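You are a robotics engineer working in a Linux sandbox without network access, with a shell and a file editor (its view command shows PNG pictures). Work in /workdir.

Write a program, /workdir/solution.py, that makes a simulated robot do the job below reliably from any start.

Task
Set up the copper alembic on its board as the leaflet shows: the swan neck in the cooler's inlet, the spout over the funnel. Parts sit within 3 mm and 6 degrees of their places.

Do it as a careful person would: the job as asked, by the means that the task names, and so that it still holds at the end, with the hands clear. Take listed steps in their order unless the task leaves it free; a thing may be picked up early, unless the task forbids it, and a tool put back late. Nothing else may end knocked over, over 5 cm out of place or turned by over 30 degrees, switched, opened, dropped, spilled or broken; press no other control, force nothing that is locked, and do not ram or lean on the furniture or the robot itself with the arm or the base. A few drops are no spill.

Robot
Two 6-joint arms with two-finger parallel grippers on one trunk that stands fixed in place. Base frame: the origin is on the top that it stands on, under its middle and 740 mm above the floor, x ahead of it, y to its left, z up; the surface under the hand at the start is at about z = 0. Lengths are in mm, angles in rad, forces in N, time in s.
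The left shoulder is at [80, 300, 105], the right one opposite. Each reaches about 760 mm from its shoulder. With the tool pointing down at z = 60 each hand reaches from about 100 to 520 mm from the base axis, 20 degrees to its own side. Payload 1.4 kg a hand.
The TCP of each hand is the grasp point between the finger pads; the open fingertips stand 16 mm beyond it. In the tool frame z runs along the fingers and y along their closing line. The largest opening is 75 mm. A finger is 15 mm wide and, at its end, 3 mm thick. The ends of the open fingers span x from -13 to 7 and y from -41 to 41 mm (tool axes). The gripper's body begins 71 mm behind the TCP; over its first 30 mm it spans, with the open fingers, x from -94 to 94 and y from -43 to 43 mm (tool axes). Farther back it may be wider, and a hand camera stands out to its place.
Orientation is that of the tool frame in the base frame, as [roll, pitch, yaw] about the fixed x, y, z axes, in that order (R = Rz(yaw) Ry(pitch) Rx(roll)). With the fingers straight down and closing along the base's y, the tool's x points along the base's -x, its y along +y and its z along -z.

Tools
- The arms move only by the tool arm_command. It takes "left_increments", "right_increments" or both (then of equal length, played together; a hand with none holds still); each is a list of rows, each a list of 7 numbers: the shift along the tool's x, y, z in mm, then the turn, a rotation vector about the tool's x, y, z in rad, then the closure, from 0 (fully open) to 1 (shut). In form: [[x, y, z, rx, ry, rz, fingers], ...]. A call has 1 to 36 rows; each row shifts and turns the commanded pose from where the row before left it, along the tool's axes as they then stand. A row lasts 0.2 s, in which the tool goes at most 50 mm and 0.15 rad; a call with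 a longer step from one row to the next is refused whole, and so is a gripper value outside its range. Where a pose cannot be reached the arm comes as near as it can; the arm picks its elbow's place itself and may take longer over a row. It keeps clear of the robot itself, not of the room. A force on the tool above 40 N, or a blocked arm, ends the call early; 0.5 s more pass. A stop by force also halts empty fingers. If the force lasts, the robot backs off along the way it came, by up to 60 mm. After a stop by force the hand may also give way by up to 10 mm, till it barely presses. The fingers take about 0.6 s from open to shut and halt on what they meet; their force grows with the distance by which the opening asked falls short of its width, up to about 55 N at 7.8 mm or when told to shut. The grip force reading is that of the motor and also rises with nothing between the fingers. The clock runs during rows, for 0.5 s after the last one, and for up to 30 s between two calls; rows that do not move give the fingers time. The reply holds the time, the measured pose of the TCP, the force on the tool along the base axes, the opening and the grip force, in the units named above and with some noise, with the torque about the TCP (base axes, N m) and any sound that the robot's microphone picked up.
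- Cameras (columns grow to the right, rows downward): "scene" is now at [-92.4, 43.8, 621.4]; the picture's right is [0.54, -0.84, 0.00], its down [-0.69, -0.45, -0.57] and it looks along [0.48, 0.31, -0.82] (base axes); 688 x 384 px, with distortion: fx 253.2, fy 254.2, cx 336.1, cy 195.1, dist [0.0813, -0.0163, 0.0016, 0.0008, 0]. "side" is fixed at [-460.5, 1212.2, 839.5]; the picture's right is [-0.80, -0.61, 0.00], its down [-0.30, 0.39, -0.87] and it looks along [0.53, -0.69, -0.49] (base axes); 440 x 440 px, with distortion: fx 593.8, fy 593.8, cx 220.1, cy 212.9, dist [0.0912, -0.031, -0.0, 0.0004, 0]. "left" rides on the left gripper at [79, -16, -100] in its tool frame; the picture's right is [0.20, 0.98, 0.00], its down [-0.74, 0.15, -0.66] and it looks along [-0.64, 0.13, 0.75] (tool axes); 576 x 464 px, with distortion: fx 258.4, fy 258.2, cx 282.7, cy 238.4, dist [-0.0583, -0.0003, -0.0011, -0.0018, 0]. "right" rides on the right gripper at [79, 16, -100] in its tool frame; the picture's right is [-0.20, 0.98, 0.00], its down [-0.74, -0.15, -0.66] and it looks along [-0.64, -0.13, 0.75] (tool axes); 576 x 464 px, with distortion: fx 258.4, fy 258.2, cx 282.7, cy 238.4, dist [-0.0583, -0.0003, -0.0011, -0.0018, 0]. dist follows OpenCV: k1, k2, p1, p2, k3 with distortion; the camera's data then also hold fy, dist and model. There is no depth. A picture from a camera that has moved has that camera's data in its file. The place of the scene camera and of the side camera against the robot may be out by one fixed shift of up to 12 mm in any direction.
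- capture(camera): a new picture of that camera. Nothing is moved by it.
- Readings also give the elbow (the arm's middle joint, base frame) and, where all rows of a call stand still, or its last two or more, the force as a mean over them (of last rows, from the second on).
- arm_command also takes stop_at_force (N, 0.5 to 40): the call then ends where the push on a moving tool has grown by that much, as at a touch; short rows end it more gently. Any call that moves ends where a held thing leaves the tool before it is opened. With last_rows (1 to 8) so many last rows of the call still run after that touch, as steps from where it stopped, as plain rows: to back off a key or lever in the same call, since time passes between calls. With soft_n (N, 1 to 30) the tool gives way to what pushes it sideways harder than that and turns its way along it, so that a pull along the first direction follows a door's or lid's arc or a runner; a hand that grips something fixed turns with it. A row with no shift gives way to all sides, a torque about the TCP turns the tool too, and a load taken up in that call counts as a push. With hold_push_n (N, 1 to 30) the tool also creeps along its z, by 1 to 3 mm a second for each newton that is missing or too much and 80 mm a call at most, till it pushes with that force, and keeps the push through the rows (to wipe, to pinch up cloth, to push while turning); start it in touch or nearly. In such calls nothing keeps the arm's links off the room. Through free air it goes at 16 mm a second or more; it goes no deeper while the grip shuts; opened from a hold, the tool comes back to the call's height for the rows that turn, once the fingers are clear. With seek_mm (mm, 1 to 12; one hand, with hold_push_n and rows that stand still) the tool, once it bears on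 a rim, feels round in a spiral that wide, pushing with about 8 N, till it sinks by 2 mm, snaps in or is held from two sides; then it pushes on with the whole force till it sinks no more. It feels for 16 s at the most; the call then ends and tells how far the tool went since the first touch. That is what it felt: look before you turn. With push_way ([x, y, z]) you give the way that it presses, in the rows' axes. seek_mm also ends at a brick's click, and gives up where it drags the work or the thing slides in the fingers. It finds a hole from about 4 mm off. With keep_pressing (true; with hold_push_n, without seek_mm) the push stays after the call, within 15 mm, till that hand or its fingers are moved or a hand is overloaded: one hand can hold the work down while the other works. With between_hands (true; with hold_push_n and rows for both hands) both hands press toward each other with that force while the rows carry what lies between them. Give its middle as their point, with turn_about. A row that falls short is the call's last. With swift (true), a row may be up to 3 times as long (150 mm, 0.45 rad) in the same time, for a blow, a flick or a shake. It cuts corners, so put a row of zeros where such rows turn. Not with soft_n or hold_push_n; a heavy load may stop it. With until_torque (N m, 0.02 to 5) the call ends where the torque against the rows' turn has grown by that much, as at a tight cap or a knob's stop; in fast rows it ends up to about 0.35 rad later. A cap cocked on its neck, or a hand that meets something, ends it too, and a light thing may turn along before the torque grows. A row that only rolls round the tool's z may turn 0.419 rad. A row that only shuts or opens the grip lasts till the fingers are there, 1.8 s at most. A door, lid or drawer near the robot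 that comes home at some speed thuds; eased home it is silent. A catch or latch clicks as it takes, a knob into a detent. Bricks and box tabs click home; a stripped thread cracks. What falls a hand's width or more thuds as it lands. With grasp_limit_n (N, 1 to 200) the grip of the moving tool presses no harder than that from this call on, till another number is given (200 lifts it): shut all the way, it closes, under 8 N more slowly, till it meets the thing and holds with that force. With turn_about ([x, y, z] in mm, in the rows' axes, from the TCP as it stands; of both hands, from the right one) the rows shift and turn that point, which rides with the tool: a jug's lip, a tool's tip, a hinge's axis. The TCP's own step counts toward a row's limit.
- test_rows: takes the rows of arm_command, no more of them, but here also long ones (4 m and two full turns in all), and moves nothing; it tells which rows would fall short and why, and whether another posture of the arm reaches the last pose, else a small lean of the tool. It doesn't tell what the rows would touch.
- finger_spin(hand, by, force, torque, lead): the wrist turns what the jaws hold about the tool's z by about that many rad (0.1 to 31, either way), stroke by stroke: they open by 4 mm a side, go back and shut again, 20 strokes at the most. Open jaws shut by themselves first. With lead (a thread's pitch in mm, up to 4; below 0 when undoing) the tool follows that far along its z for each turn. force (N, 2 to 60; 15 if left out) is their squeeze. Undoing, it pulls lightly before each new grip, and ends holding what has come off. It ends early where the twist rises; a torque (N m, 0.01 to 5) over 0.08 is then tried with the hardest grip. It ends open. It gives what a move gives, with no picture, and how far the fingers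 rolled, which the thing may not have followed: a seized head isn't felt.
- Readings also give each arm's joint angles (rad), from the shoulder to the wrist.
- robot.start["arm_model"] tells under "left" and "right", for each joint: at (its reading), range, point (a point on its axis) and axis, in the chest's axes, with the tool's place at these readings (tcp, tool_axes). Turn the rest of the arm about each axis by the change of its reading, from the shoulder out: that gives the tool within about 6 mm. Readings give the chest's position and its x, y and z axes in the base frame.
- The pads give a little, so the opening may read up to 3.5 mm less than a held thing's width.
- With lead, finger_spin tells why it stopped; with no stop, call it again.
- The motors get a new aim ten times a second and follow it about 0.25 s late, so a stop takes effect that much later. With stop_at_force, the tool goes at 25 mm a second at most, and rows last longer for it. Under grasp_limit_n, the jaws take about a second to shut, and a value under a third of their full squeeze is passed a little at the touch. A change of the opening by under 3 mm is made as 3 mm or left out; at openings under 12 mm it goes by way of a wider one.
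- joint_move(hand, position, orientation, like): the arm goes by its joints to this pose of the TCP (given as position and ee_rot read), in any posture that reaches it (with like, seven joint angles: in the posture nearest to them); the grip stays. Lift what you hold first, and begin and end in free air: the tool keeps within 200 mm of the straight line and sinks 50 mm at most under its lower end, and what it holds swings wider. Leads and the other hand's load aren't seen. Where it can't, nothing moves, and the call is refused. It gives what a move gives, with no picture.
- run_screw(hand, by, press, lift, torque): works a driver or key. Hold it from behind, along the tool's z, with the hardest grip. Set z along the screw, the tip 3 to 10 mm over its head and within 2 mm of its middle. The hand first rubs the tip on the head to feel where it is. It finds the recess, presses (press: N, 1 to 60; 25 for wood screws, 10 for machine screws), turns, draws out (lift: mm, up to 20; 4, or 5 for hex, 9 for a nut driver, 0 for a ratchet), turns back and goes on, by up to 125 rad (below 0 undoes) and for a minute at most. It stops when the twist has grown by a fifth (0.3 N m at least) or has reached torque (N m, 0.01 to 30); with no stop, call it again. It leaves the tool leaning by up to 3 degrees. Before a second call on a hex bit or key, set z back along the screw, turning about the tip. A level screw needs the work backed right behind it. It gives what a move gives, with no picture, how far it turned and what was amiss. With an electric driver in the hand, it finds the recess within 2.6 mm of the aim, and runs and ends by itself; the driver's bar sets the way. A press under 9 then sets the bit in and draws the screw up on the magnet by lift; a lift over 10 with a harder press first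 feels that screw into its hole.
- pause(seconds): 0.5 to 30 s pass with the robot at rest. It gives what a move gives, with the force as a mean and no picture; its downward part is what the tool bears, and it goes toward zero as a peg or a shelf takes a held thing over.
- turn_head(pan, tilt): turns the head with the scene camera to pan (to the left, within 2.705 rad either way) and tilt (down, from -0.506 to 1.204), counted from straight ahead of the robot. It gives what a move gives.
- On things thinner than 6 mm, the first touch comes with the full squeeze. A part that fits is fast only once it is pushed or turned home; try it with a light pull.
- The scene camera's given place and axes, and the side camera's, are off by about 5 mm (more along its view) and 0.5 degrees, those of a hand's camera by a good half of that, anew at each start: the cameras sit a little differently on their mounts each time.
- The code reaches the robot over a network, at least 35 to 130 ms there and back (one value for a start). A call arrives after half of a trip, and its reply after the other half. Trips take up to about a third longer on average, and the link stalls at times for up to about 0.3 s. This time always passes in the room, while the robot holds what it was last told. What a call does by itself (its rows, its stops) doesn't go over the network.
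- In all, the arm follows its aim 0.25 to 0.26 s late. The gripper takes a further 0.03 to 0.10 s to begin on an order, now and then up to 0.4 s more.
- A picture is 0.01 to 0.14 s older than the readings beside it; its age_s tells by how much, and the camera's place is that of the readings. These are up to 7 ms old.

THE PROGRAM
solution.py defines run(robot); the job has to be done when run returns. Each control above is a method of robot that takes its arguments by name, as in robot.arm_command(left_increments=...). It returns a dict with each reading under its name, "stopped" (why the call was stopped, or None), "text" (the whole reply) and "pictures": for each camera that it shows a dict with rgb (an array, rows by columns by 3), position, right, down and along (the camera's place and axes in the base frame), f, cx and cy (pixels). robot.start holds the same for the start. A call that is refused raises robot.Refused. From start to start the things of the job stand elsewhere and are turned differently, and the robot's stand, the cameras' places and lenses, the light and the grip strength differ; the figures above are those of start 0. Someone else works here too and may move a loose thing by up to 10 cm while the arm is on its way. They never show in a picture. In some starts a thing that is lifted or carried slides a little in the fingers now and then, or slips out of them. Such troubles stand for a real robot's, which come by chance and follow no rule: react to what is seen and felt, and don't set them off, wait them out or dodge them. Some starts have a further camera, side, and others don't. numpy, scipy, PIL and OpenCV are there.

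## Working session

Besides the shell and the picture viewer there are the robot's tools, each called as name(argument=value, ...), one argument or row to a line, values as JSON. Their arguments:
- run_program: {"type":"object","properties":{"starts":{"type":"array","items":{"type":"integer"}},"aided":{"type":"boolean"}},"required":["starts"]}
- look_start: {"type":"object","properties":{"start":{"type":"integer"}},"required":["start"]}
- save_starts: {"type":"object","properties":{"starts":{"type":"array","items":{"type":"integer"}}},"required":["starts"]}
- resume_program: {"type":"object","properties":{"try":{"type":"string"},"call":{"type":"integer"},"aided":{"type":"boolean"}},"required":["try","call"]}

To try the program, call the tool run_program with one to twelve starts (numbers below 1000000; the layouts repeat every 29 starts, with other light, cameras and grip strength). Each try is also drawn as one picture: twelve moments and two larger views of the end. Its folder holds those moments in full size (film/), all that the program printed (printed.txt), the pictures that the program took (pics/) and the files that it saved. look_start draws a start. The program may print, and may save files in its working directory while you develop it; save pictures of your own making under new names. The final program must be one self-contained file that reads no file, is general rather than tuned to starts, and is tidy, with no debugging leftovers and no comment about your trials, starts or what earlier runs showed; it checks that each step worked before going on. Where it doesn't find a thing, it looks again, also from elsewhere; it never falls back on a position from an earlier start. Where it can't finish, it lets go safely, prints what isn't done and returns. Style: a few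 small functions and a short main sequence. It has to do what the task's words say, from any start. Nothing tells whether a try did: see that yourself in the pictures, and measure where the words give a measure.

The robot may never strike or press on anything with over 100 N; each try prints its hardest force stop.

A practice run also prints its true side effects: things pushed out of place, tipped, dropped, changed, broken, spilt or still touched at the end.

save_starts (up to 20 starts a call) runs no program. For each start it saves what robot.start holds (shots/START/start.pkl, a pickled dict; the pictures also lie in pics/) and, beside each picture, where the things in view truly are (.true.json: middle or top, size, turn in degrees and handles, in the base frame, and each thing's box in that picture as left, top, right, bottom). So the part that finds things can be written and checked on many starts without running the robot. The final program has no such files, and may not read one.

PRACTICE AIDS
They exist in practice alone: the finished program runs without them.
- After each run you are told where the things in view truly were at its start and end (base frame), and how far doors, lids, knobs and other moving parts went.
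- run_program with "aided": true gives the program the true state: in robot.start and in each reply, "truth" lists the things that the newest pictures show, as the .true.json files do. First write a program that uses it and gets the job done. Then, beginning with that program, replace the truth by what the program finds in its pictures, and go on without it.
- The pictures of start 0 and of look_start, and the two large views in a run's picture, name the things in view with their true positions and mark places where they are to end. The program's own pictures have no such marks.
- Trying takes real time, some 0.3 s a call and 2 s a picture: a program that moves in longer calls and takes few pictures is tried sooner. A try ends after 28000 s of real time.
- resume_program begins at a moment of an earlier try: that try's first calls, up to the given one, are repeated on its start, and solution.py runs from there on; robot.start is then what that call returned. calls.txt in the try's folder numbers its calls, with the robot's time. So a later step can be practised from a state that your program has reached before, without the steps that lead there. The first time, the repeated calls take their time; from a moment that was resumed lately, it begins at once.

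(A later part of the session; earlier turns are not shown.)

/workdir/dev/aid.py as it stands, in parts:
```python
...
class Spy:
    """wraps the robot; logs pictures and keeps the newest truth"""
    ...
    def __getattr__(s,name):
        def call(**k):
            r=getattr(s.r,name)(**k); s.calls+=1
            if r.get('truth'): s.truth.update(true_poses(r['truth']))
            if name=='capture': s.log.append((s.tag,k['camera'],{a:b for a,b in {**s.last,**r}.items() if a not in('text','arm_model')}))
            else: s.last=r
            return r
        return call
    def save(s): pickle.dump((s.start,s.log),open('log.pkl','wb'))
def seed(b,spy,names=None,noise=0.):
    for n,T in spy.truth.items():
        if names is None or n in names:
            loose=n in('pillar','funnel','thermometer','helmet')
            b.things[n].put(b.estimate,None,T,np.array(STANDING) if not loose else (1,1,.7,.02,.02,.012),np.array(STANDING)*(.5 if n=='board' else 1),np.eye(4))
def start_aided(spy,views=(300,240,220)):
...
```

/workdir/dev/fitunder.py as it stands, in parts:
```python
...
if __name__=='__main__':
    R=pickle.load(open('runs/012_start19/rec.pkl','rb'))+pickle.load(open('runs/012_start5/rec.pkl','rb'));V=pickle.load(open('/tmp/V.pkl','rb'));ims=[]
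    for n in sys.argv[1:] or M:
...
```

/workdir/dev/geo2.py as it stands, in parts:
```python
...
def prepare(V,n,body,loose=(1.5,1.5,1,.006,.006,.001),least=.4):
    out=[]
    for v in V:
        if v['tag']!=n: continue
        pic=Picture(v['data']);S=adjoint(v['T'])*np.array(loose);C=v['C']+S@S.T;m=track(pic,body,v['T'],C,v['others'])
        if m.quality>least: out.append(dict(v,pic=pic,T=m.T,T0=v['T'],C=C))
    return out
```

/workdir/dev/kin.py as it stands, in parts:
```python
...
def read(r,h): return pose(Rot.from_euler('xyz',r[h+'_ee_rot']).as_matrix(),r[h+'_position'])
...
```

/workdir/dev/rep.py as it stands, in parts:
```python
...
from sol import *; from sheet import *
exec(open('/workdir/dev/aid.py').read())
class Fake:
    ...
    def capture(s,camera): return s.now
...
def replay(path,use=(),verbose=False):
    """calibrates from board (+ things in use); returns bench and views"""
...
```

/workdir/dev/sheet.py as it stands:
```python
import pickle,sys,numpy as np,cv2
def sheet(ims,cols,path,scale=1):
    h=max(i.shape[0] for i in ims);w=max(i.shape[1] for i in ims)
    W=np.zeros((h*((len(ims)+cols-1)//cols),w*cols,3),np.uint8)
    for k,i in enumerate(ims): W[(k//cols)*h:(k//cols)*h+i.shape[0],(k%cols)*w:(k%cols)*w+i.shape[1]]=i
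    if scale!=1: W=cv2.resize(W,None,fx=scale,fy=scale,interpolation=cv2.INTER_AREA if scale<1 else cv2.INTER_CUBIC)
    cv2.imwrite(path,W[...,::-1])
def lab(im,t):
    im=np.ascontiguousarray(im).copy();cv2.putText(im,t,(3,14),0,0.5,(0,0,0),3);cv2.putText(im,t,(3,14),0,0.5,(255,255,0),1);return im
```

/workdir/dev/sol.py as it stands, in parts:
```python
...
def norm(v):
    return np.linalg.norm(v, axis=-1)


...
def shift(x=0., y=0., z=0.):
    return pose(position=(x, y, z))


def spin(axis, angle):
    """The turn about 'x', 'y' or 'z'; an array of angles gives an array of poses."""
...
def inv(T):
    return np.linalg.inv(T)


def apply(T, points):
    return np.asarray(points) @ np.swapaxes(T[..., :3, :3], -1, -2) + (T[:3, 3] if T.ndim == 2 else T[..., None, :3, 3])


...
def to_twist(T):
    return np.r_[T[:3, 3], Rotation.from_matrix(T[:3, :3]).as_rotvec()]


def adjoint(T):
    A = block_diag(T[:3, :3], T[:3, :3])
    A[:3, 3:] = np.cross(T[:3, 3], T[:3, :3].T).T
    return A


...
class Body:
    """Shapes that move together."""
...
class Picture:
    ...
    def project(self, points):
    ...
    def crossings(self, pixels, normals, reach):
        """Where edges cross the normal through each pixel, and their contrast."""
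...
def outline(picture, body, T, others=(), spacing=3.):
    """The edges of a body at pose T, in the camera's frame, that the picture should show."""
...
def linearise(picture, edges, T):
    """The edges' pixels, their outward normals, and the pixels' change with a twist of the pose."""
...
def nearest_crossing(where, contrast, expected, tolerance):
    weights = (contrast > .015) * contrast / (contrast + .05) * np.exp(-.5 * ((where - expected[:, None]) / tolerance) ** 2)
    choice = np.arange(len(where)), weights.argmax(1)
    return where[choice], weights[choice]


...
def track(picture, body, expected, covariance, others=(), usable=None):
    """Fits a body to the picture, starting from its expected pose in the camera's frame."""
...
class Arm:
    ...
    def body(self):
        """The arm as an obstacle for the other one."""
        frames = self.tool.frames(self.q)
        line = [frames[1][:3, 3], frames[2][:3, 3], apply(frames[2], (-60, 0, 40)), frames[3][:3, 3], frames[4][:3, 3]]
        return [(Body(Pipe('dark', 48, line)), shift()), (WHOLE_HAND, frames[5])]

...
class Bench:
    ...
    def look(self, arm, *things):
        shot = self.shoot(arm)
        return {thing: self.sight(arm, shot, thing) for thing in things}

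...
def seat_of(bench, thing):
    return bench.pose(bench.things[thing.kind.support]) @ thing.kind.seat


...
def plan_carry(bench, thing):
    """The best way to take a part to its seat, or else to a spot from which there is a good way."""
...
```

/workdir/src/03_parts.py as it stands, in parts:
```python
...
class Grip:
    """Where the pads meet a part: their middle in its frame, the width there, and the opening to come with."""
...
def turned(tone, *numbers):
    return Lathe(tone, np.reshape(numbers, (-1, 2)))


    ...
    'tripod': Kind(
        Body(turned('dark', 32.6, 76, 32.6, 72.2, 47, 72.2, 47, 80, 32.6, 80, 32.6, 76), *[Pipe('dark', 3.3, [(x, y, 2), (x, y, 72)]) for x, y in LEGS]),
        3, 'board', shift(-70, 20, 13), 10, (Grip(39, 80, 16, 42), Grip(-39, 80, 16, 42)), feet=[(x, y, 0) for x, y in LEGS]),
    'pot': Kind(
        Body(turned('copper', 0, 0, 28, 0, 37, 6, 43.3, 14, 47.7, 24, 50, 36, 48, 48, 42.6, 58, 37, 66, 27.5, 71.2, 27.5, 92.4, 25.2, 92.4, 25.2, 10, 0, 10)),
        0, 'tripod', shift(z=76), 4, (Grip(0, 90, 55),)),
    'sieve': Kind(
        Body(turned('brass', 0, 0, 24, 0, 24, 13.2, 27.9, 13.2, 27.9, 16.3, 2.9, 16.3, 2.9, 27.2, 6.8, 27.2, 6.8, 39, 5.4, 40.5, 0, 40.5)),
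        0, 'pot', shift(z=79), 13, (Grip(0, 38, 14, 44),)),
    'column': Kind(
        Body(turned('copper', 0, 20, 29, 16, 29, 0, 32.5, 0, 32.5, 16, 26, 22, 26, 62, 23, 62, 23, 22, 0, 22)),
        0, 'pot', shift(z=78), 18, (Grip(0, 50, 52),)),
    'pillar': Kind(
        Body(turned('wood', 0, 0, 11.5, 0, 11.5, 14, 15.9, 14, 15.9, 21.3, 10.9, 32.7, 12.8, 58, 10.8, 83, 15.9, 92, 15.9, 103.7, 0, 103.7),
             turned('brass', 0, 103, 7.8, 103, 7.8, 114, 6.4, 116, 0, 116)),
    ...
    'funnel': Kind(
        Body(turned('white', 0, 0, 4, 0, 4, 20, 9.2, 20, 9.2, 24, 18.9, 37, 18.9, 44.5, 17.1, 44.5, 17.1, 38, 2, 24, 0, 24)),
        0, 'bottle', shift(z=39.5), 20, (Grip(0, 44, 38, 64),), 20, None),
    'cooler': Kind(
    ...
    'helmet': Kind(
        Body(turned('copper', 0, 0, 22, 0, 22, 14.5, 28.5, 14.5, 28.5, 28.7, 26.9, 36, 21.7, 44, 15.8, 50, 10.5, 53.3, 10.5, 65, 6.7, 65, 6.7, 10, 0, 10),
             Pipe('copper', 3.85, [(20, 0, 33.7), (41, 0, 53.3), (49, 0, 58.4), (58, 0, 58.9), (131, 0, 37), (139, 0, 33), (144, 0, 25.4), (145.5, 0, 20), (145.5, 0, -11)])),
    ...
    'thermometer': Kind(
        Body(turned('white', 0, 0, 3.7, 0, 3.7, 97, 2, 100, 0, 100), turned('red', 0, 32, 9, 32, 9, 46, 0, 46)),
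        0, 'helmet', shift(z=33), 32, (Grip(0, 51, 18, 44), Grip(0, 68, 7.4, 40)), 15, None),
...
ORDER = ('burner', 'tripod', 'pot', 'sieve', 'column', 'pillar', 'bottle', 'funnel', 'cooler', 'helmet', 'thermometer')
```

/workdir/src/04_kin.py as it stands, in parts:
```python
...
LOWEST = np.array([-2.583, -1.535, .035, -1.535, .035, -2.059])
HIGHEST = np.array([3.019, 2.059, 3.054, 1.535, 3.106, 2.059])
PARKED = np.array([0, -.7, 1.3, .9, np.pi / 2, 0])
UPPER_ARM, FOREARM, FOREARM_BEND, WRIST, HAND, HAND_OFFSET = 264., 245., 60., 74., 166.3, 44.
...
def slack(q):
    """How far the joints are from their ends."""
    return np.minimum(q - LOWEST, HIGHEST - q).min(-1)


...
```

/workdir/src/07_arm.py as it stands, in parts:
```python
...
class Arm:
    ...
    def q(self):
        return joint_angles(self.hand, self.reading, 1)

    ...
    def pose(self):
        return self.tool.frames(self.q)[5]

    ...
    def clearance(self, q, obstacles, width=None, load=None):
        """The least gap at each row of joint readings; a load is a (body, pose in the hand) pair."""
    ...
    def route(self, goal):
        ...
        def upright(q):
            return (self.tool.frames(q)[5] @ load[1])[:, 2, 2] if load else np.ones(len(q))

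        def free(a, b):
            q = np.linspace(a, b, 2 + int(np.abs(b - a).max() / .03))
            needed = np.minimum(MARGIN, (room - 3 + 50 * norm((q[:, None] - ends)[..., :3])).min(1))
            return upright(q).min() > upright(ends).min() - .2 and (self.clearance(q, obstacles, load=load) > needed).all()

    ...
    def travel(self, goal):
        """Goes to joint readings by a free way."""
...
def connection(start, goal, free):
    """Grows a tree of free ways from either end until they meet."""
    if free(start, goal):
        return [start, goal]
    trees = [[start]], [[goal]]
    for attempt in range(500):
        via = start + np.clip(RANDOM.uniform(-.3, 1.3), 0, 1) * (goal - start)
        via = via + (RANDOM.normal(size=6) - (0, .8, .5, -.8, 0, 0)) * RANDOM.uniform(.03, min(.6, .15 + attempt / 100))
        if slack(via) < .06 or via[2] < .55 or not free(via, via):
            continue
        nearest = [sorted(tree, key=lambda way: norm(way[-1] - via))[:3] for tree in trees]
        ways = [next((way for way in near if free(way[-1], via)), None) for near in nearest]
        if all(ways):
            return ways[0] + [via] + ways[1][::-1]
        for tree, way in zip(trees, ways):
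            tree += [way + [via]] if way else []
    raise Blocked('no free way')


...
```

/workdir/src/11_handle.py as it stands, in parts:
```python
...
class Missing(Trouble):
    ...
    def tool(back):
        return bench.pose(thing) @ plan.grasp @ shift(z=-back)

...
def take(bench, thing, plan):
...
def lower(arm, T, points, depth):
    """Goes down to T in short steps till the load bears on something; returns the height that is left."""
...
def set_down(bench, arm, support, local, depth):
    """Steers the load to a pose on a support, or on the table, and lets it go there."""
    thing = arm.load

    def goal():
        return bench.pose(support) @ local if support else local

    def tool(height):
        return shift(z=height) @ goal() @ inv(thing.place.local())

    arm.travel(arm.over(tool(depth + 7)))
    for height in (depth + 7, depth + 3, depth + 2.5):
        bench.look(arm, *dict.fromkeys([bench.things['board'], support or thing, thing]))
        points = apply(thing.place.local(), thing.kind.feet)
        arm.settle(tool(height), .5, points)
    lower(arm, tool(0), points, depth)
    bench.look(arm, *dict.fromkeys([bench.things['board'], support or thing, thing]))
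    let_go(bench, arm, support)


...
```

```bash
cd /workdir; python - <<'E'
import re
def sub(path,a,b):
    s=open(path).read(); assert a in s,(path,a); open(path,'w').write(s.replace(a,b))
p='src/03_parts.py'
sub(p,"turned('dark', 32.6, 76, 32.6, 72.2, 47, 72.2, 47, 80, 32.6, 80, 32.6, 76)","turned('dark', 33, 76, 33, 72.3, 47, 72.3, 47, 80, 33, 80, 33, 76)")
sub(p,"turned('copper', 0, 0, 28, 0, 37, 6, 43.3, 14, 47.7, 24, 50, 36, 48, 48, 42.6, 58, 37, 66, 27.5, 71.2, 27.5, 92.4, 25.2, 92.4, 25.2, 10, 0, 10)","turned('copper', 0, 0, 28, 0, 31.2, 3.2, 31.2, 8.2, 40.8, 8.2, 44, 14, 48.1, 24, 50.1, 36, 47.9, 48, 42.1, 58, 36.4, 66,\n                    27.5, 71, 27.5, 92.3, 25.2, 92.3, 25.2, 10, 0, 10)")
sub(p,"0, 'tripod', shift(z=76), 4,","0, 'tripod', shift(z=72), 8,")
sub(p,"turned('brass', 0, 0, 24, 0, 24, 13.2, 27.9, 13.2, 27.9, 16.3, 2.9, 16.3, 2.9, 27.2, 6.8, 27.2, 6.8, 39, 5.4, 40.5, 0, 40.5)","turned('brass', 0, 0, 20.8, 0, 23.7, 3, 23.7, 16, 27.5, 16, 27.5, 19, 2.9, 19, 2.9, 29.7, 6.8, 29.7, 6.8, 40.5, 5.4, 42, 0, 42)")
sub(p,"0, 'pot', shift(z=79), 13, (Grip(0, 38, 14, 44),)","0, 'pot', shift(z=76), 16, (Grip(0, 39.5, 14, 44),)")
sub(p,"turned('copper', 0, 20, 29, 16, 29, 0, 32.5, 0, 32.5, 16, 26, 22, 26, 62, 23, 62, 23, 22, 0, 22)","turned('copper', 23, 40, 23, 17, 29, 16, 29, 0, 32.3, 0, 32.3, 16, 25.9, 22, 25.9, 62, 23, 62, 23, 40)")
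sub(p,"0, 'pot', shift(z=78), 18,","0, 'pot', shift(z=79), 16,")
sub(p,"turned('wood', 0, 0, 11.5, 0, 11.5, 14, 15.9, 14, 15.9, 21.3,","turned('wood', 0, 0, 10.2, 0, 11.6, 1.5, 11.6, 14, 15.9, 14, 15.9, 21.5,")
sub(p,"turned('white', 0, 0, 4, 0, 4, 20, 9.2, 20, 9.2, 24,","turned('white', 0, 0, 2.5, 0, 4.1, 1.7, 4.1, 22, 9, 22, 9, 24,")
sub(p,"0, 'bottle', shift(z=39.5), 20,","0, 'bottle', shift(z=38), 22,")
sub(p,"turned('copper', 0, 0, 22, 0, 22, 14.5, 28.5, 14.5, 28.5, 28.7,","turned('copper', 0, 0, 20, 0, 22, 2, 22, 14.5, 28.3, 14.5, 28.3, 28.7,")
sub(p,"Body(turned('white', 0, 0, 3.7, 0, 3.7, 97, 2, 100, 0, 100), turned('red', 0, 32, 9, 32, 9, 46, 0, 46))","Body(turned('white', 0, 45, 3.7, 45, 3.7, 97, 2, 100, 0, 100),\n             turned('red', 0, 0, 2, 0, 3, 1, 3, 20, 4.9, 20, 6.2, 21.3, 6.2, 32, 9, 32, 9, 45.8, 0, 45.8))")
p='src/04_kin.py'
sub(p,"PARKED = np.array([0, -.7, 1.3, .9, np.pi / 2, 0])","PARKED = np.array([0, -.7, 1.7, .5, np.pi / 2, 0])")
sub(p,'''    """How far the joints are from their ends."""
    return np.minimum(q - LOWEST, HIGHEST - q).min(-1)''','''    """How far the joints are from their ends, and the wrist from the first joint's axis, where the arm cannot steer."""
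    upper, fore, wrist = np.moveaxis(np.cumsum(q[..., 1:4], -1), -1, 0)
    radius = 20 + UPPER_ARM * np.sin(upper) + FOREARM * np.sin(fore) - FOREARM_BEND * np.cos(fore) + WRIST * np.sin(wrist)
    return np.minimum(np.minimum(q - LOWEST, HIGHEST - q).min(-1), (radius - 20) / 300)''')
p='src/07_arm.py'
sub(p,"return upright(q).min() > upright(ends).min() - .2 and (self.clearance(q, obstacles, load=load) > needed).all()",
"return (slack(q).min() > min(.1, slack(ends).min() - .01) and upright(q).min() > upright(ends).min() - .2\n                    and (self.clearance(q, obstacles, load=load) > needed).all())")
sub(p,"if slack(via) < .06 or","if slack(via) < .1 or")
p='dev/aid.py'
sub(p,"            else: s.last=r\n","""            else:
                s.last=r;odd=[l for l in r['text'].split('\\n') if not l.startswith(('clock','left_','right_','chest','head','truth','left joints','right joints'))]
                if odd and any(odd): print('   [%d %s]'%(s.calls,s.tag),' | '.join(odd)[:260])
""")
E
cat > dev/asm.py <<'E'
def show(T): return to_twist(T)*(1,1,1,57.3,57.3,57.3)
def run(robot):
    spy=Spy(robot)
    try:
        b=start_aided(spy);B=b.things['board']
        for n in ORDER:
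            t=b.things[n];t0=time.time()
            for attempt in range(4):
                try:
                    plan=plan_carry(b,t);a=plan.arm;o=[x for x in b.arms if x is not a][0]
                    if not plan.merit: print('no plan',n);return
                    if norm(o.q-PARKED)>.2: o.travel(PARKED)
                    spy.tag='take '+n;take(b,t,plan)
                    spy.tag='put '+n
                    if plan.spot is not None:
                        set_down(b,a,None,plan.spot@spin('z',plan.turn),0);print(n,'spot');continue
                    S=b.things[t.kind.support]
                    set_down(b,a,S,t.kind.seat@spin('z',plan.turn),t.kind.depth)
                    spy.tag='check '+n;r=b.look(a,B,S,t)
                    print(n,a.hand,'merit %.2f'%plan.merit,list(r.values()),'est',show(inv(seat_of(b,t))@b.pose(t)),'true in board',(inv(spy.truth['board'])@spy.truth[n])[:3,3],'calls',spy.calls,'%.0fs'%(time.time()-t0))
                    break
                except Missing:
                    print('missing',n);a.travel(PARKED);spy.capture(camera='scene');seed(b,spy,[n])
        for a in b.arms: a.travel(PARKED)
        spy.tag='end';spy.capture(camera='scene')
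        for t in spy.log[-1][2]['truth']: print(t['name'],t['foot_top_z'],t['tilt'])
    finally: spy.save()
E
python - <<'E'
s=open('/workdir/src/11_handle.py').read()
s=s.replace("    lower(arm, tool(0), points, depth)\n","    print('   left', round(lower(arm, tool(0), points, depth), 1))\n")
open('/workdir/src/11_handle.py','w').write(s)
E
export OMP_NUM_THREADS=1 OPENBLAS_NUM_THREADS=1; python dev/build.py dev/aid.py dev/asm.py; python dev/plantest.py 8 24 0 19
```

```text
 8 r14:0.59  r28:0.80  r28:0.76  r35:0.56  r35:0.63  r63:0.52  r28:0.66  r28:0.67  r28:0.43* r46:0.29*    ---    18s
24 r14:0.59  r28:0.82  r28:0.82  r35:0.53  r35:0.71  r42:0.75  r 7:0.65  r21:0.68  r28:0.45* r60:0.23*    ---    23s
 0 l 7:0.53  l28:0.85  l28:0.97  l28:0.73  l28:0.92  r46:0.82  l35:0.55  l21:0.68  r46:0.69  r28:0.43* l49:0.79  11s
19 r21:0.60  r28:0.86  l42:0.82  r28:0.77  l46:0.83  r28:0.97  r14:0.68  r28:0.70  r28:0.93  r14:0.42* r49:0.76  11s
```

run_program(
  starts=[19,0],
  aided=true,
)

```text
start 19: the program crashed; ended at 630 s after 500 calls; force stops 0; side effects: none; picture: runs/014_start19/film.png
truly, at the start (base frame, mm): still board middle [373.0, -78.0, 12.0], turned 93.0 degrees; spirit burner middle [121.0, 117.0, 26.0], turned 128.0 degrees; burner tripod middle [354.0, 133.0, 40.0], turned -89.0 degrees; copper pot middle [270.0, 255.0, 46.0], turned -174.0 degrees; herb sieve middle [252.0, 109.0, 21.0], turned -12.0 degrees; herb column middle [498.0, 220.0, 31.0], turned -59.0 degrees; cooler pillar middle [412.0, -409.0, 84.0], turned -94.0 degrees; receiver bottle middle [299.0, -526.0, 30.0], turned 26.0 degrees; small funnel middle [315.0, -326.0, 42.0], turned -124.0 degrees; coil cooler middle [185.0, -90.0, 50.0],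 turned 141.0 degrees; swan neck helmet middle [440.0, -365.0, 52.0], turned -69.0 degrees; still thermometer middle [281.0, -376.0, 58.0], turned -124.0 degrees; helmet rest middle [415.0, -354.0, 20.0], turned -94.0 degrees; glass rest middle [298.0, -351.0, 20.0], turned -124.0 degrees; stepped side middle [430.0, 415.0, 92.0], turned 180.0 degrees; stepped side middle [495.0, 415.0, 92.0], turned 180.0 degrees
truly, at the end (base frame, mm): still board middle [373.0, -78.0, 12.0], turned 93.0 degrees; spirit burner middle [49.0, 90.0, 26.0], turned 127.0 degrees; burner tripod middle [358.0, -149.0, 51.0], turned -147.0 degrees; copper pot middle [359.0, -147.0, 129.0], turned 133.0 degrees; herb column middle [359.0, -146.0, 197.0], turned -75.0 degrees; cooler pillar middle [348.0, -5.0, 67.0], turned -27.0 degrees; receiver bottle middle [404.0, 0.0, 45.0], turned 83.0 degrees; small funnel middle [406.0, 1.0, 77.0], turned -78.0 degrees; coil cooler middle [488.0, -392.0, 45.0], turned -160.0 degrees; swan neck helmet middle [451.0, -369.0, 52.0], turned -56.0 degrees; still thermometer middle [281.0, -376.0, 58.0], turned -124.0 degrees; helmet rest middle [414.0, -365.0, 20.0], turned -94.0 degrees; glass rest middle [298.0, -351.0, 20.0], turned -124.0 degrees; leaflet middle [609.0, -72.0, 133.0], turned -92.0 degrees; stepped side middle [430.0, 415.0, 92.0], turned 180.0 degrees
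missing burner
missing burner
missing burner
missing burner
   left -2.2
tripod right merit 0.94 [True, True] est [  0.16  -1.15  -1.98   0.05   0.04 119.96] true in board [-70.12  18.7   11.  ] calls 112 30s
   left 0.0
pot right merit 0.80 [True, True, True] est [  1.42  -1.51  -0.88   0.58  -1.03 -79.24] true in board [-68.17  17.59  83.  ] calls 168 31s
   left 0.5
sieve right merit 0.77 [True, True, True] est [  0.38  -1.28   0.56   0.51   1.3  179.93] true in board [-68.12  18.59 159.  ] calls 207 25s
   left 4.4
column right merit 0.75 [None, True, True] est [  0.16  -1.89   4.85  -0.25   0.89 151.07] true in board [-67.17  17.54 166.  ] calls 258 33s
   left 0.1
pillar right merit 0.97 [True, True] est [   0.68   -0.97   -0.04    0.04   -0.59 -120.02] true in board [74.21 21.15  9.  ] calls 316 32s
   left -0.9
bottle right merit 0.68 [True, None] est [  0.77  -0.74  -0.25  -0.26  -0.25 -10.05] true in board [ 76.27 -35.04  15.  ] calls 357 34s
   left 2.8
funnel right merit 0.70 [True, True, True] est [   0.34    0.38    1.22   -0.24    1.52 -160.32] true in board [ 77.16 -37.09  55.  ] calls 416 38s
   left 0.0
cooler spot
   left 0.3
cooler right merit 0.96 [True, True, True] est [-0.05  0.64 -0.16  0.28 -0.55 -0.28] true in board [ 74.19  21.73 113.  ] calls 494 55s
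   [500 take helmet] stopped in row 8 (right hand): the held thing left the tool; the commanded pose is now the measured one
Traceback (most recent call last):
  File "solution.py", line 1274, in run
    spy.tag='take '+n;take(b,t,plan)
                      ~~~~^^^^^^^^^^
  File "solution.py", line 1155, in take
    approach(bench, thing, plan)
    ~~~~~~~~^^^^^^^^^^^^^^^^^^^^
  File "solution.py", line 1149, in approach
    arm.glide(tool(back), 7)
    ~~~~~~~~~^^^^^^^^^^^^^^^
  File "solution.py", line 824, in glide
    self.play(start, between(start, start @ to_pose(way), 1 + int(max(norm(way[:3]) / step, norm(way[3:]) / .06))))
    ~~~~~~~~~^^^^^^^^^^^^^^^^^^^^^^^^^^^^^^^^^^^^^^^^^^^^^^^^^^^^^^^^^^^^^^^^^^^^^^^^^^^^^^^^^^^^^^^^^^^^^^^^^^^^^^
  File "solution.py", line 812, in play
    raise Blocked(self.bench.readings['stopped'])
<run_path>.Blocked: stopped in row 8 (right hand): the held thing left the tool; the commanded pose is now the measured one

start 0: the program crashed; ended at 380 s after 270 calls; force stops 0; side effects: none; picture: runs/014_start0/film.png
truly, at the start (base frame, mm): still board middle [298.0, 186.0, 12.0], turned 143.0 degrees; spirit burner middle [119.0, 429.0, 26.0], turned -21.0 degrees; burner tripod middle [276.0, 440.0, 40.0], turned 126.0 degrees; copper pot middle [155.0, 590.0, 46.0], turned 11.0 degrees; herb sieve middle [342.0, 607.0, 21.0], turned 42.0 degrees; herb column middle [494.0, 528.0, 31.0], turned -95.0 degrees; cooler pillar middle [446.0, -122.0, 84.0], turned -88.0 degrees; receiver bottle middle [297.0, -243.0, 30.0], turned 92.0 degrees; small funnel middle [150.0, -36.0, 42.0], turned -69.0 degrees; coil cooler middle [305.0, -73.0, 50.0], turned 23.0 degrees; swan neck helmet middle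 [470.0, -76.0, 52.0], turned -63.0 degrees; still thermometer middle [171.0, -92.0, 58.0], turned -69.0 degrees; leaflet middle [605.0, 228.0, 133.0], turned -88.0 degrees; helmet rest middle [444.0, -67.0, 20.0], turned -88.0 degrees; glass rest middle [160.0, -64.0, 20.0], turned -69.0 degrees; stepped side middle [430.0, 715.0, 92.0], turned 180.0 degrees
truly, at the end (base frame, mm): still board middle [247.0, 140.0, 12.0], turned 143.0 degrees; spirit burner middle [119.0, 429.0, 26.0], turned -21.0 degrees; burner tripod middle [398.0, 226.0, 46.0], turned -30.0 degrees; copper pot middle [439.0, 293.0, 50.0], turned -34.0 degrees; herb sieve middle [339.0, 133.0, 44.0], turned -24.0 degrees; herb column middle [338.0, 134.0, 61.0], turned -154.0 degrees; cooler pillar middle [170.0, 216.0, 37.0], turned -82.0 degrees; receiver bottle middle [297.0, -243.0, 30.0], turned 92.0 degrees; small funnel middle [150.0, -36.0, 42.0], turned -69.0 degrees; coil cooler middle [305.0, -73.0, 50.0], turned 23.0 degrees; swan neck helmet middle [470.0, -76.0, 52.0], turned -63.0 degrees; still thermometer middle [171.0, -92.0, 58.0], turned -69.0 degrees; glass rest middle [160.0, -64.0, 20.0], turned -69.0 degrees; helmet rest middle [444.0, -67.0, 20.0], turned -88.0 degrees; leaflet middle [605.0, 228.0, 133.0], turned -88.0 degrees
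missing burner
missing burner
missing burner
missing burner
   left 10.5
tripod left merit 0.93 [False, False] est [  -0.97   -0.57   10.5    -0.24    0.14 -119.96] true in board [-95.26 -63.02  15.  ] calls 88 26s
   left 11.3
pot left merit 0.97 [False, False, False] est [  -0.05   -1.33   11.37   -0.1    -0.45 -109.99] true in board [ -61.7  -220.54    3.  ] calls 130 30s
   left -4.2
   [165 put sieve] heard: thud
sieve left merit 0.70 [None, False, False] est [-0.67 -0.27 -4.7   0.18 -0.05 60.27] true in board [-81.69 -47.79  23.  ] calls 167 26s
   left -5.6
   [216 put column] heard: thud
column left merit 0.90 [None, False, False] est [  0.55  -0.22  -6.72  -0.24  -0.32 -69.93] true in board [-76.29 -49.97  30.  ] calls 218 37s
   left 13.2
pillar left merit 0.81 [False, False] est [ -0.38  -1.25  12.97   0.07   0.36 179.9 ] true in board [107.23 -14.36 -21.  ] calls 269 30s
Traceback (most recent call last):
  File "solution.py", line 1274, in run
    spy.tag='take '+n;take(b,t,plan)
                      ~~~~^^^^^^^^^^
  File "solution.py", line 1155, in take
    approach(bench, thing, plan)
    ~~~~~~~~^^^^^^^^^^^^^^^^^^^^
  File "solution.py", line 1145, in approach
    arm.travel(arm.tool.readings(tool(45)))
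    ~~~~~~~~~~^^^^^^^^^^^^^^^^^^^^^^^^^^^^^
  File "solution.py", line 885, in travel
    way = self.route(goal)
  File "solution.py", line 881, in route
    return shortened(connection(start, goal, free), free)
                     ~~~~~~~~~~^^^^^^^^^^^^^^^^^^^
  File "solution.py", line 910, in connection
    raise Blocked('no free way')
<run_path>.Blocked: no free way
```

View /workdir/runs/014_start19/film.png

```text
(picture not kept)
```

```bash
cd /workdir; export OMP_NUM_THREADS=1 OPENBLAS_NUM_THREADS=1; cat > dev/pics.py <<'E'
"""python dev/pics.py RUN tagprefix [cols] [scale] [first:last]: contact sheet of logged pictures"""
import sys,pickle; sys.path.insert(0,'/workdir/dev')
from sheet import *
st,log=pickle.load(open(f'/workdir/runs/{sys.argv[1]}/log.pkl','rb'))
ims=[lab(r['pictures'][c]['rgb'][::-1,::-1] if c in('left','right') else r['pictures'][c]['rgb'],f'{i} {t} {c}') for i,(t,c,r) in enumerate(log) if any(t.startswith(p) for p in sys.argv[2].split(','))]
if len(sys.argv)>5: ims=ims[slice(*[int(x) if x else None for x in sys.argv[5].split(':')])]
sheet(ims,int(sys.argv[3]) if len(sys.argv)>3 else 4,'/tmp/a.png',float(sys.argv[4]) if len(sys.argv)>4 else .7)
E
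python dev/pics.py 014_start19 "put,check" 6 .5 0:36
```

```text
(no output)
```

View /tmp/a.png

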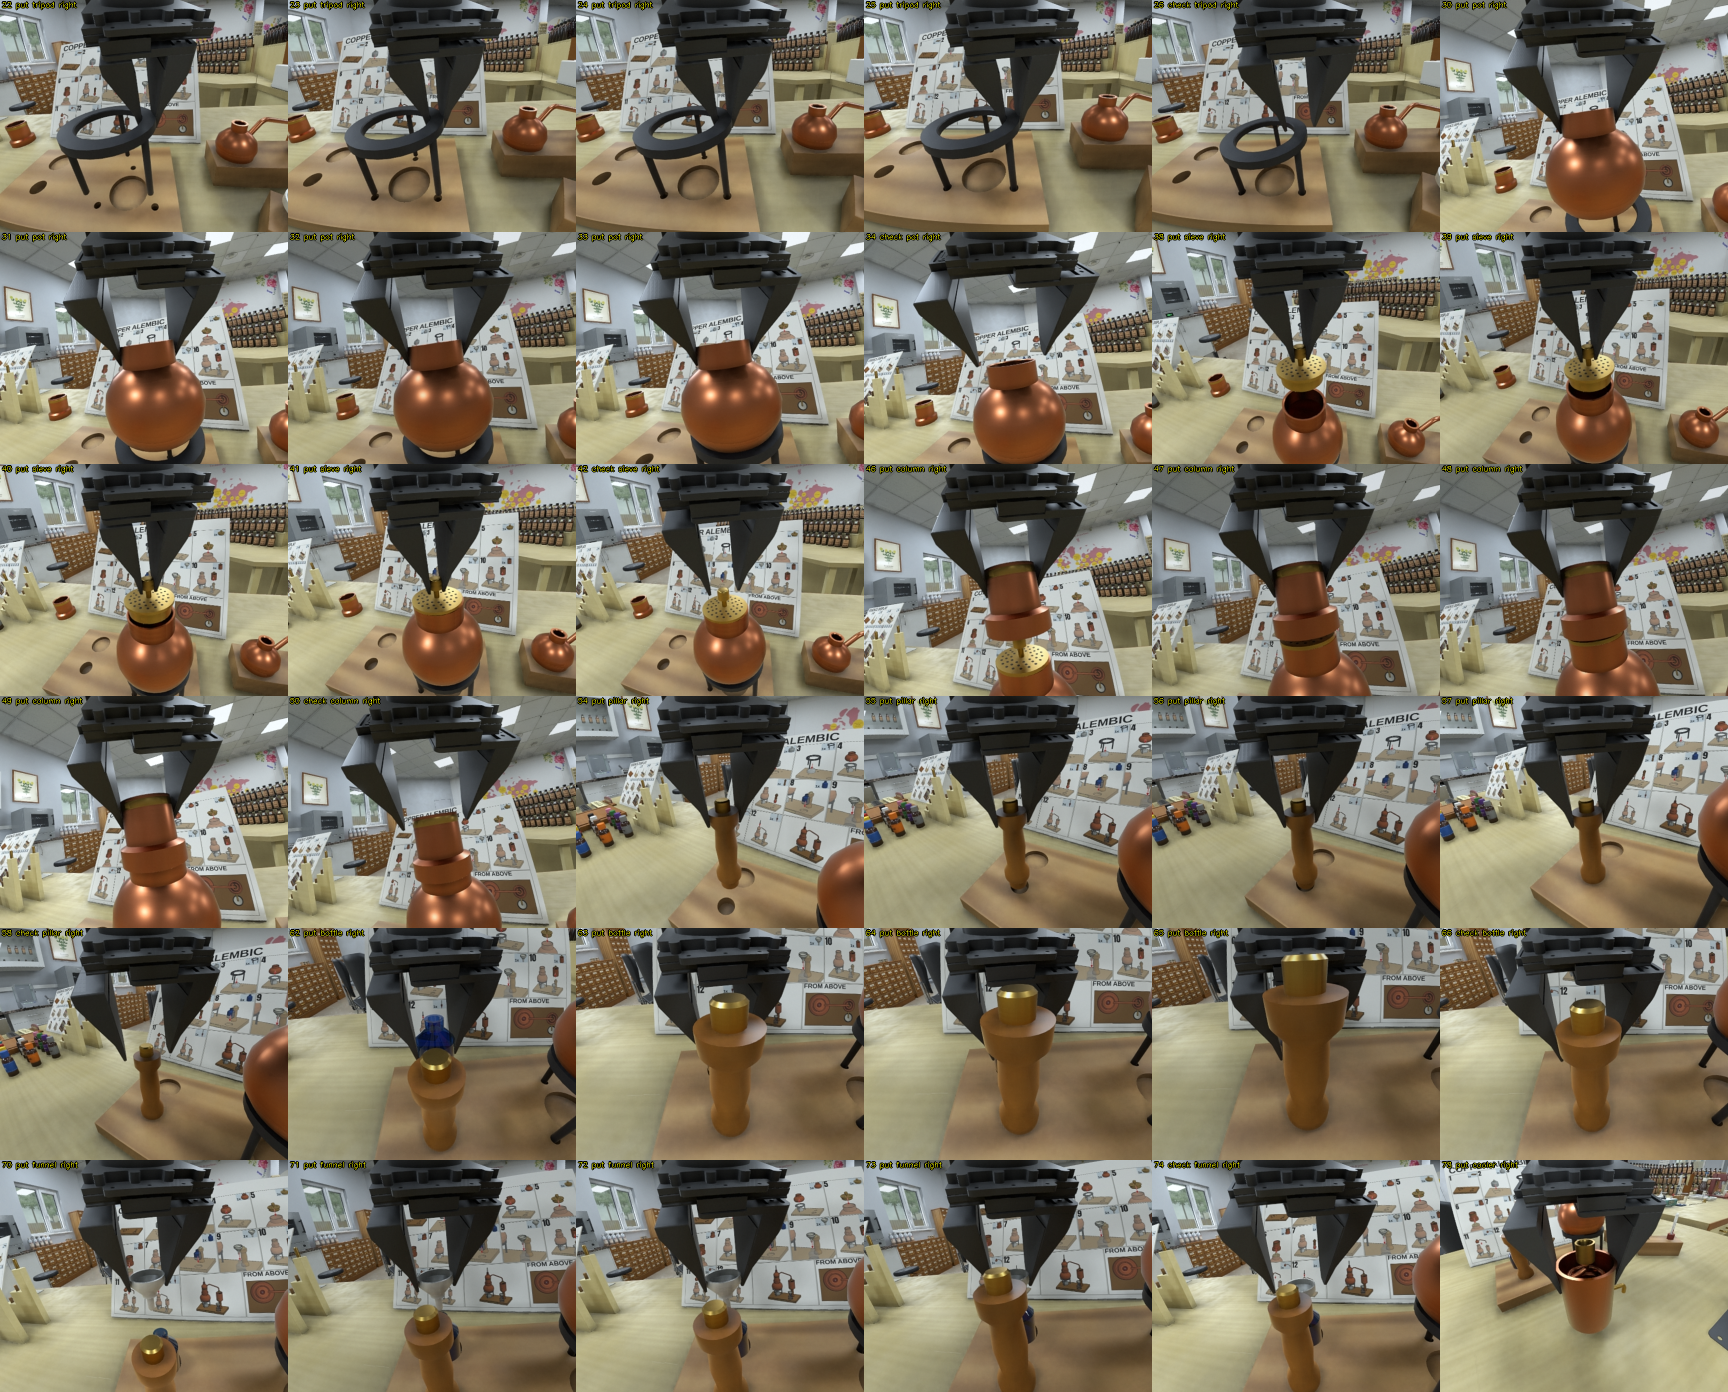

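```bash
cd /workdir; export OMP_NUM_THREADS=1 OPENBLAS_NUM_THREADS=1
python dev/pics.py 014_start0 "take burner" 4 .7 0:4; cp /tmp/a.png /tmp/b.png; python - <<'E'
import sys,pickle; sys.path.insert(0,'/workdir/dev')
from sheet import *
ims=[lab(pickle.load(open(f'/workdir/shots/{s}/start.pkl','rb'))['pictures']['scene']['rgb'],str(s)) for s in range(29)]
sheet(ims,5,'/tmp/a.png',.48)
E
```

```text
(no output)
```

View /tmp/b.png

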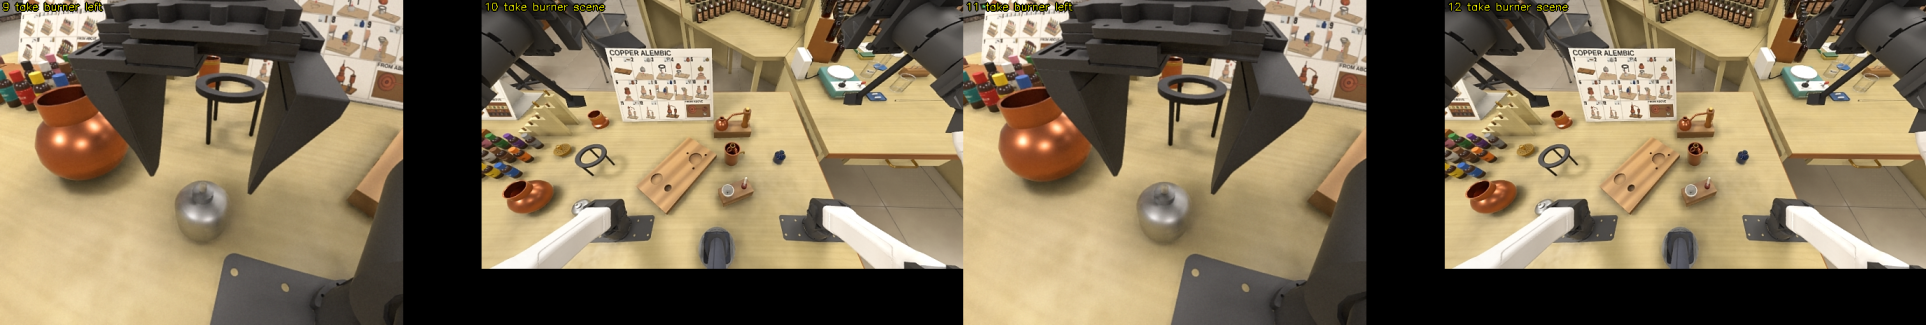

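View /tmp/a.png

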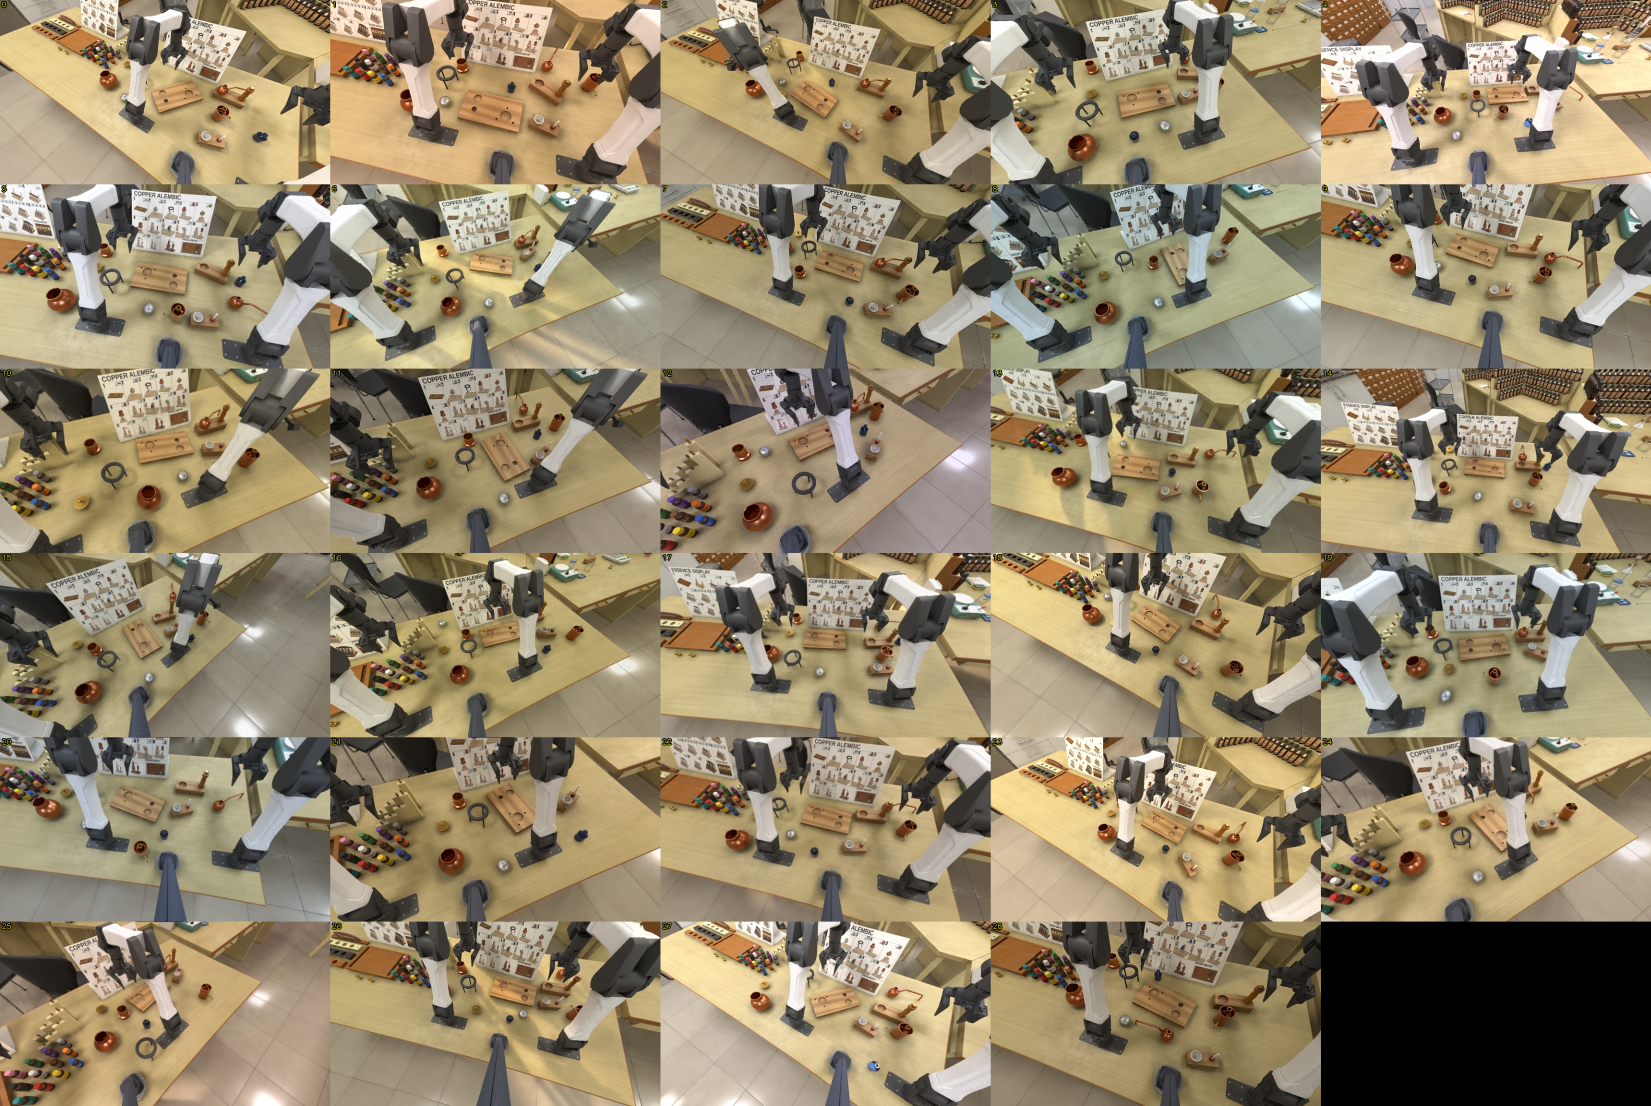

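```bash
cd /workdir; export OMP_NUM_THREADS=1 OPENBLAS_NUM_THREADS=1; cat > /tmp/q.py <<'E'
import sys; sys.path.insert(0,'/workdir/dev')
from geo2 import *
def wcrop(pic,body,T,others,size=400,tag=''):
    u=pic.project(apply(T,body.skin));lo,hi=u.min(0),u.max(0);c=(lo+hi)/2;r=(hi-lo).max()/2*1.15+4;k=size/(2*r);off=c-r
    im=cv2.warpAffine(pic.rgb,np.array([[k,0,(.5-off[0])*k-.5],[0,k,(.5-off[1])*k-.5]]),(size,size),flags=cv2.INTER_CUBIC)
    E=outline(pic,body,T,others,2);uv,n,J=linearise(pic,E,T);y,w=nearest_crossing(*pic.crossings(uv,n,3),np.zeros(len(E)),.6)
    for p,ww in zip(uv,w): cv2.circle(im,tuple(((p-off+.5)*k-.5).round().astype(int)),1,(0,255,0) if ww>.4 else (255,255,0) if ww>.15 else (255,0,0),-1)
    return lab(im[::-1,::-1],tag)
ims=[]
for run in ('014_start0','014_start19','012_start5'):
    st,log=pickle.load(open(f'runs/{run}/log.pkl','rb'))
    k=[i for i,l in enumerate(log) if l[0]=='take burner' and l[1]!='scene'][1]
    pickle.dump((st,[(('burner' if t=='take burner' else t),c,r) for t,c,r in log[:k+1]]),open('/tmp/l.pkl','wb'))
    b,views=replay('/tmp/l.pkl');v=views[-1];body=KINDS['burner'].body
    S=adjoint(v['T'])*np.array([2,2,.1,.001,.001,.001]);m=track(v['pic'],body,v['T'],v['C']+S@S.T,v['others'])
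    ims.append(wcrop(v['pic'],body,m.T,v['others'],tag='%.2f'%m.quality))
V=pickle.load(open('/tmp/V.pkl','rb'));vs=prepare(V,'burner',body,least=0)
for v in vs[::2][:9]: ims.append(wcrop(v['pic'],body,v['T'],v['others']))
sheet(ims,4,'/tmp/a.png')
E
python /tmp/q.py
```

```text
(no output)
```

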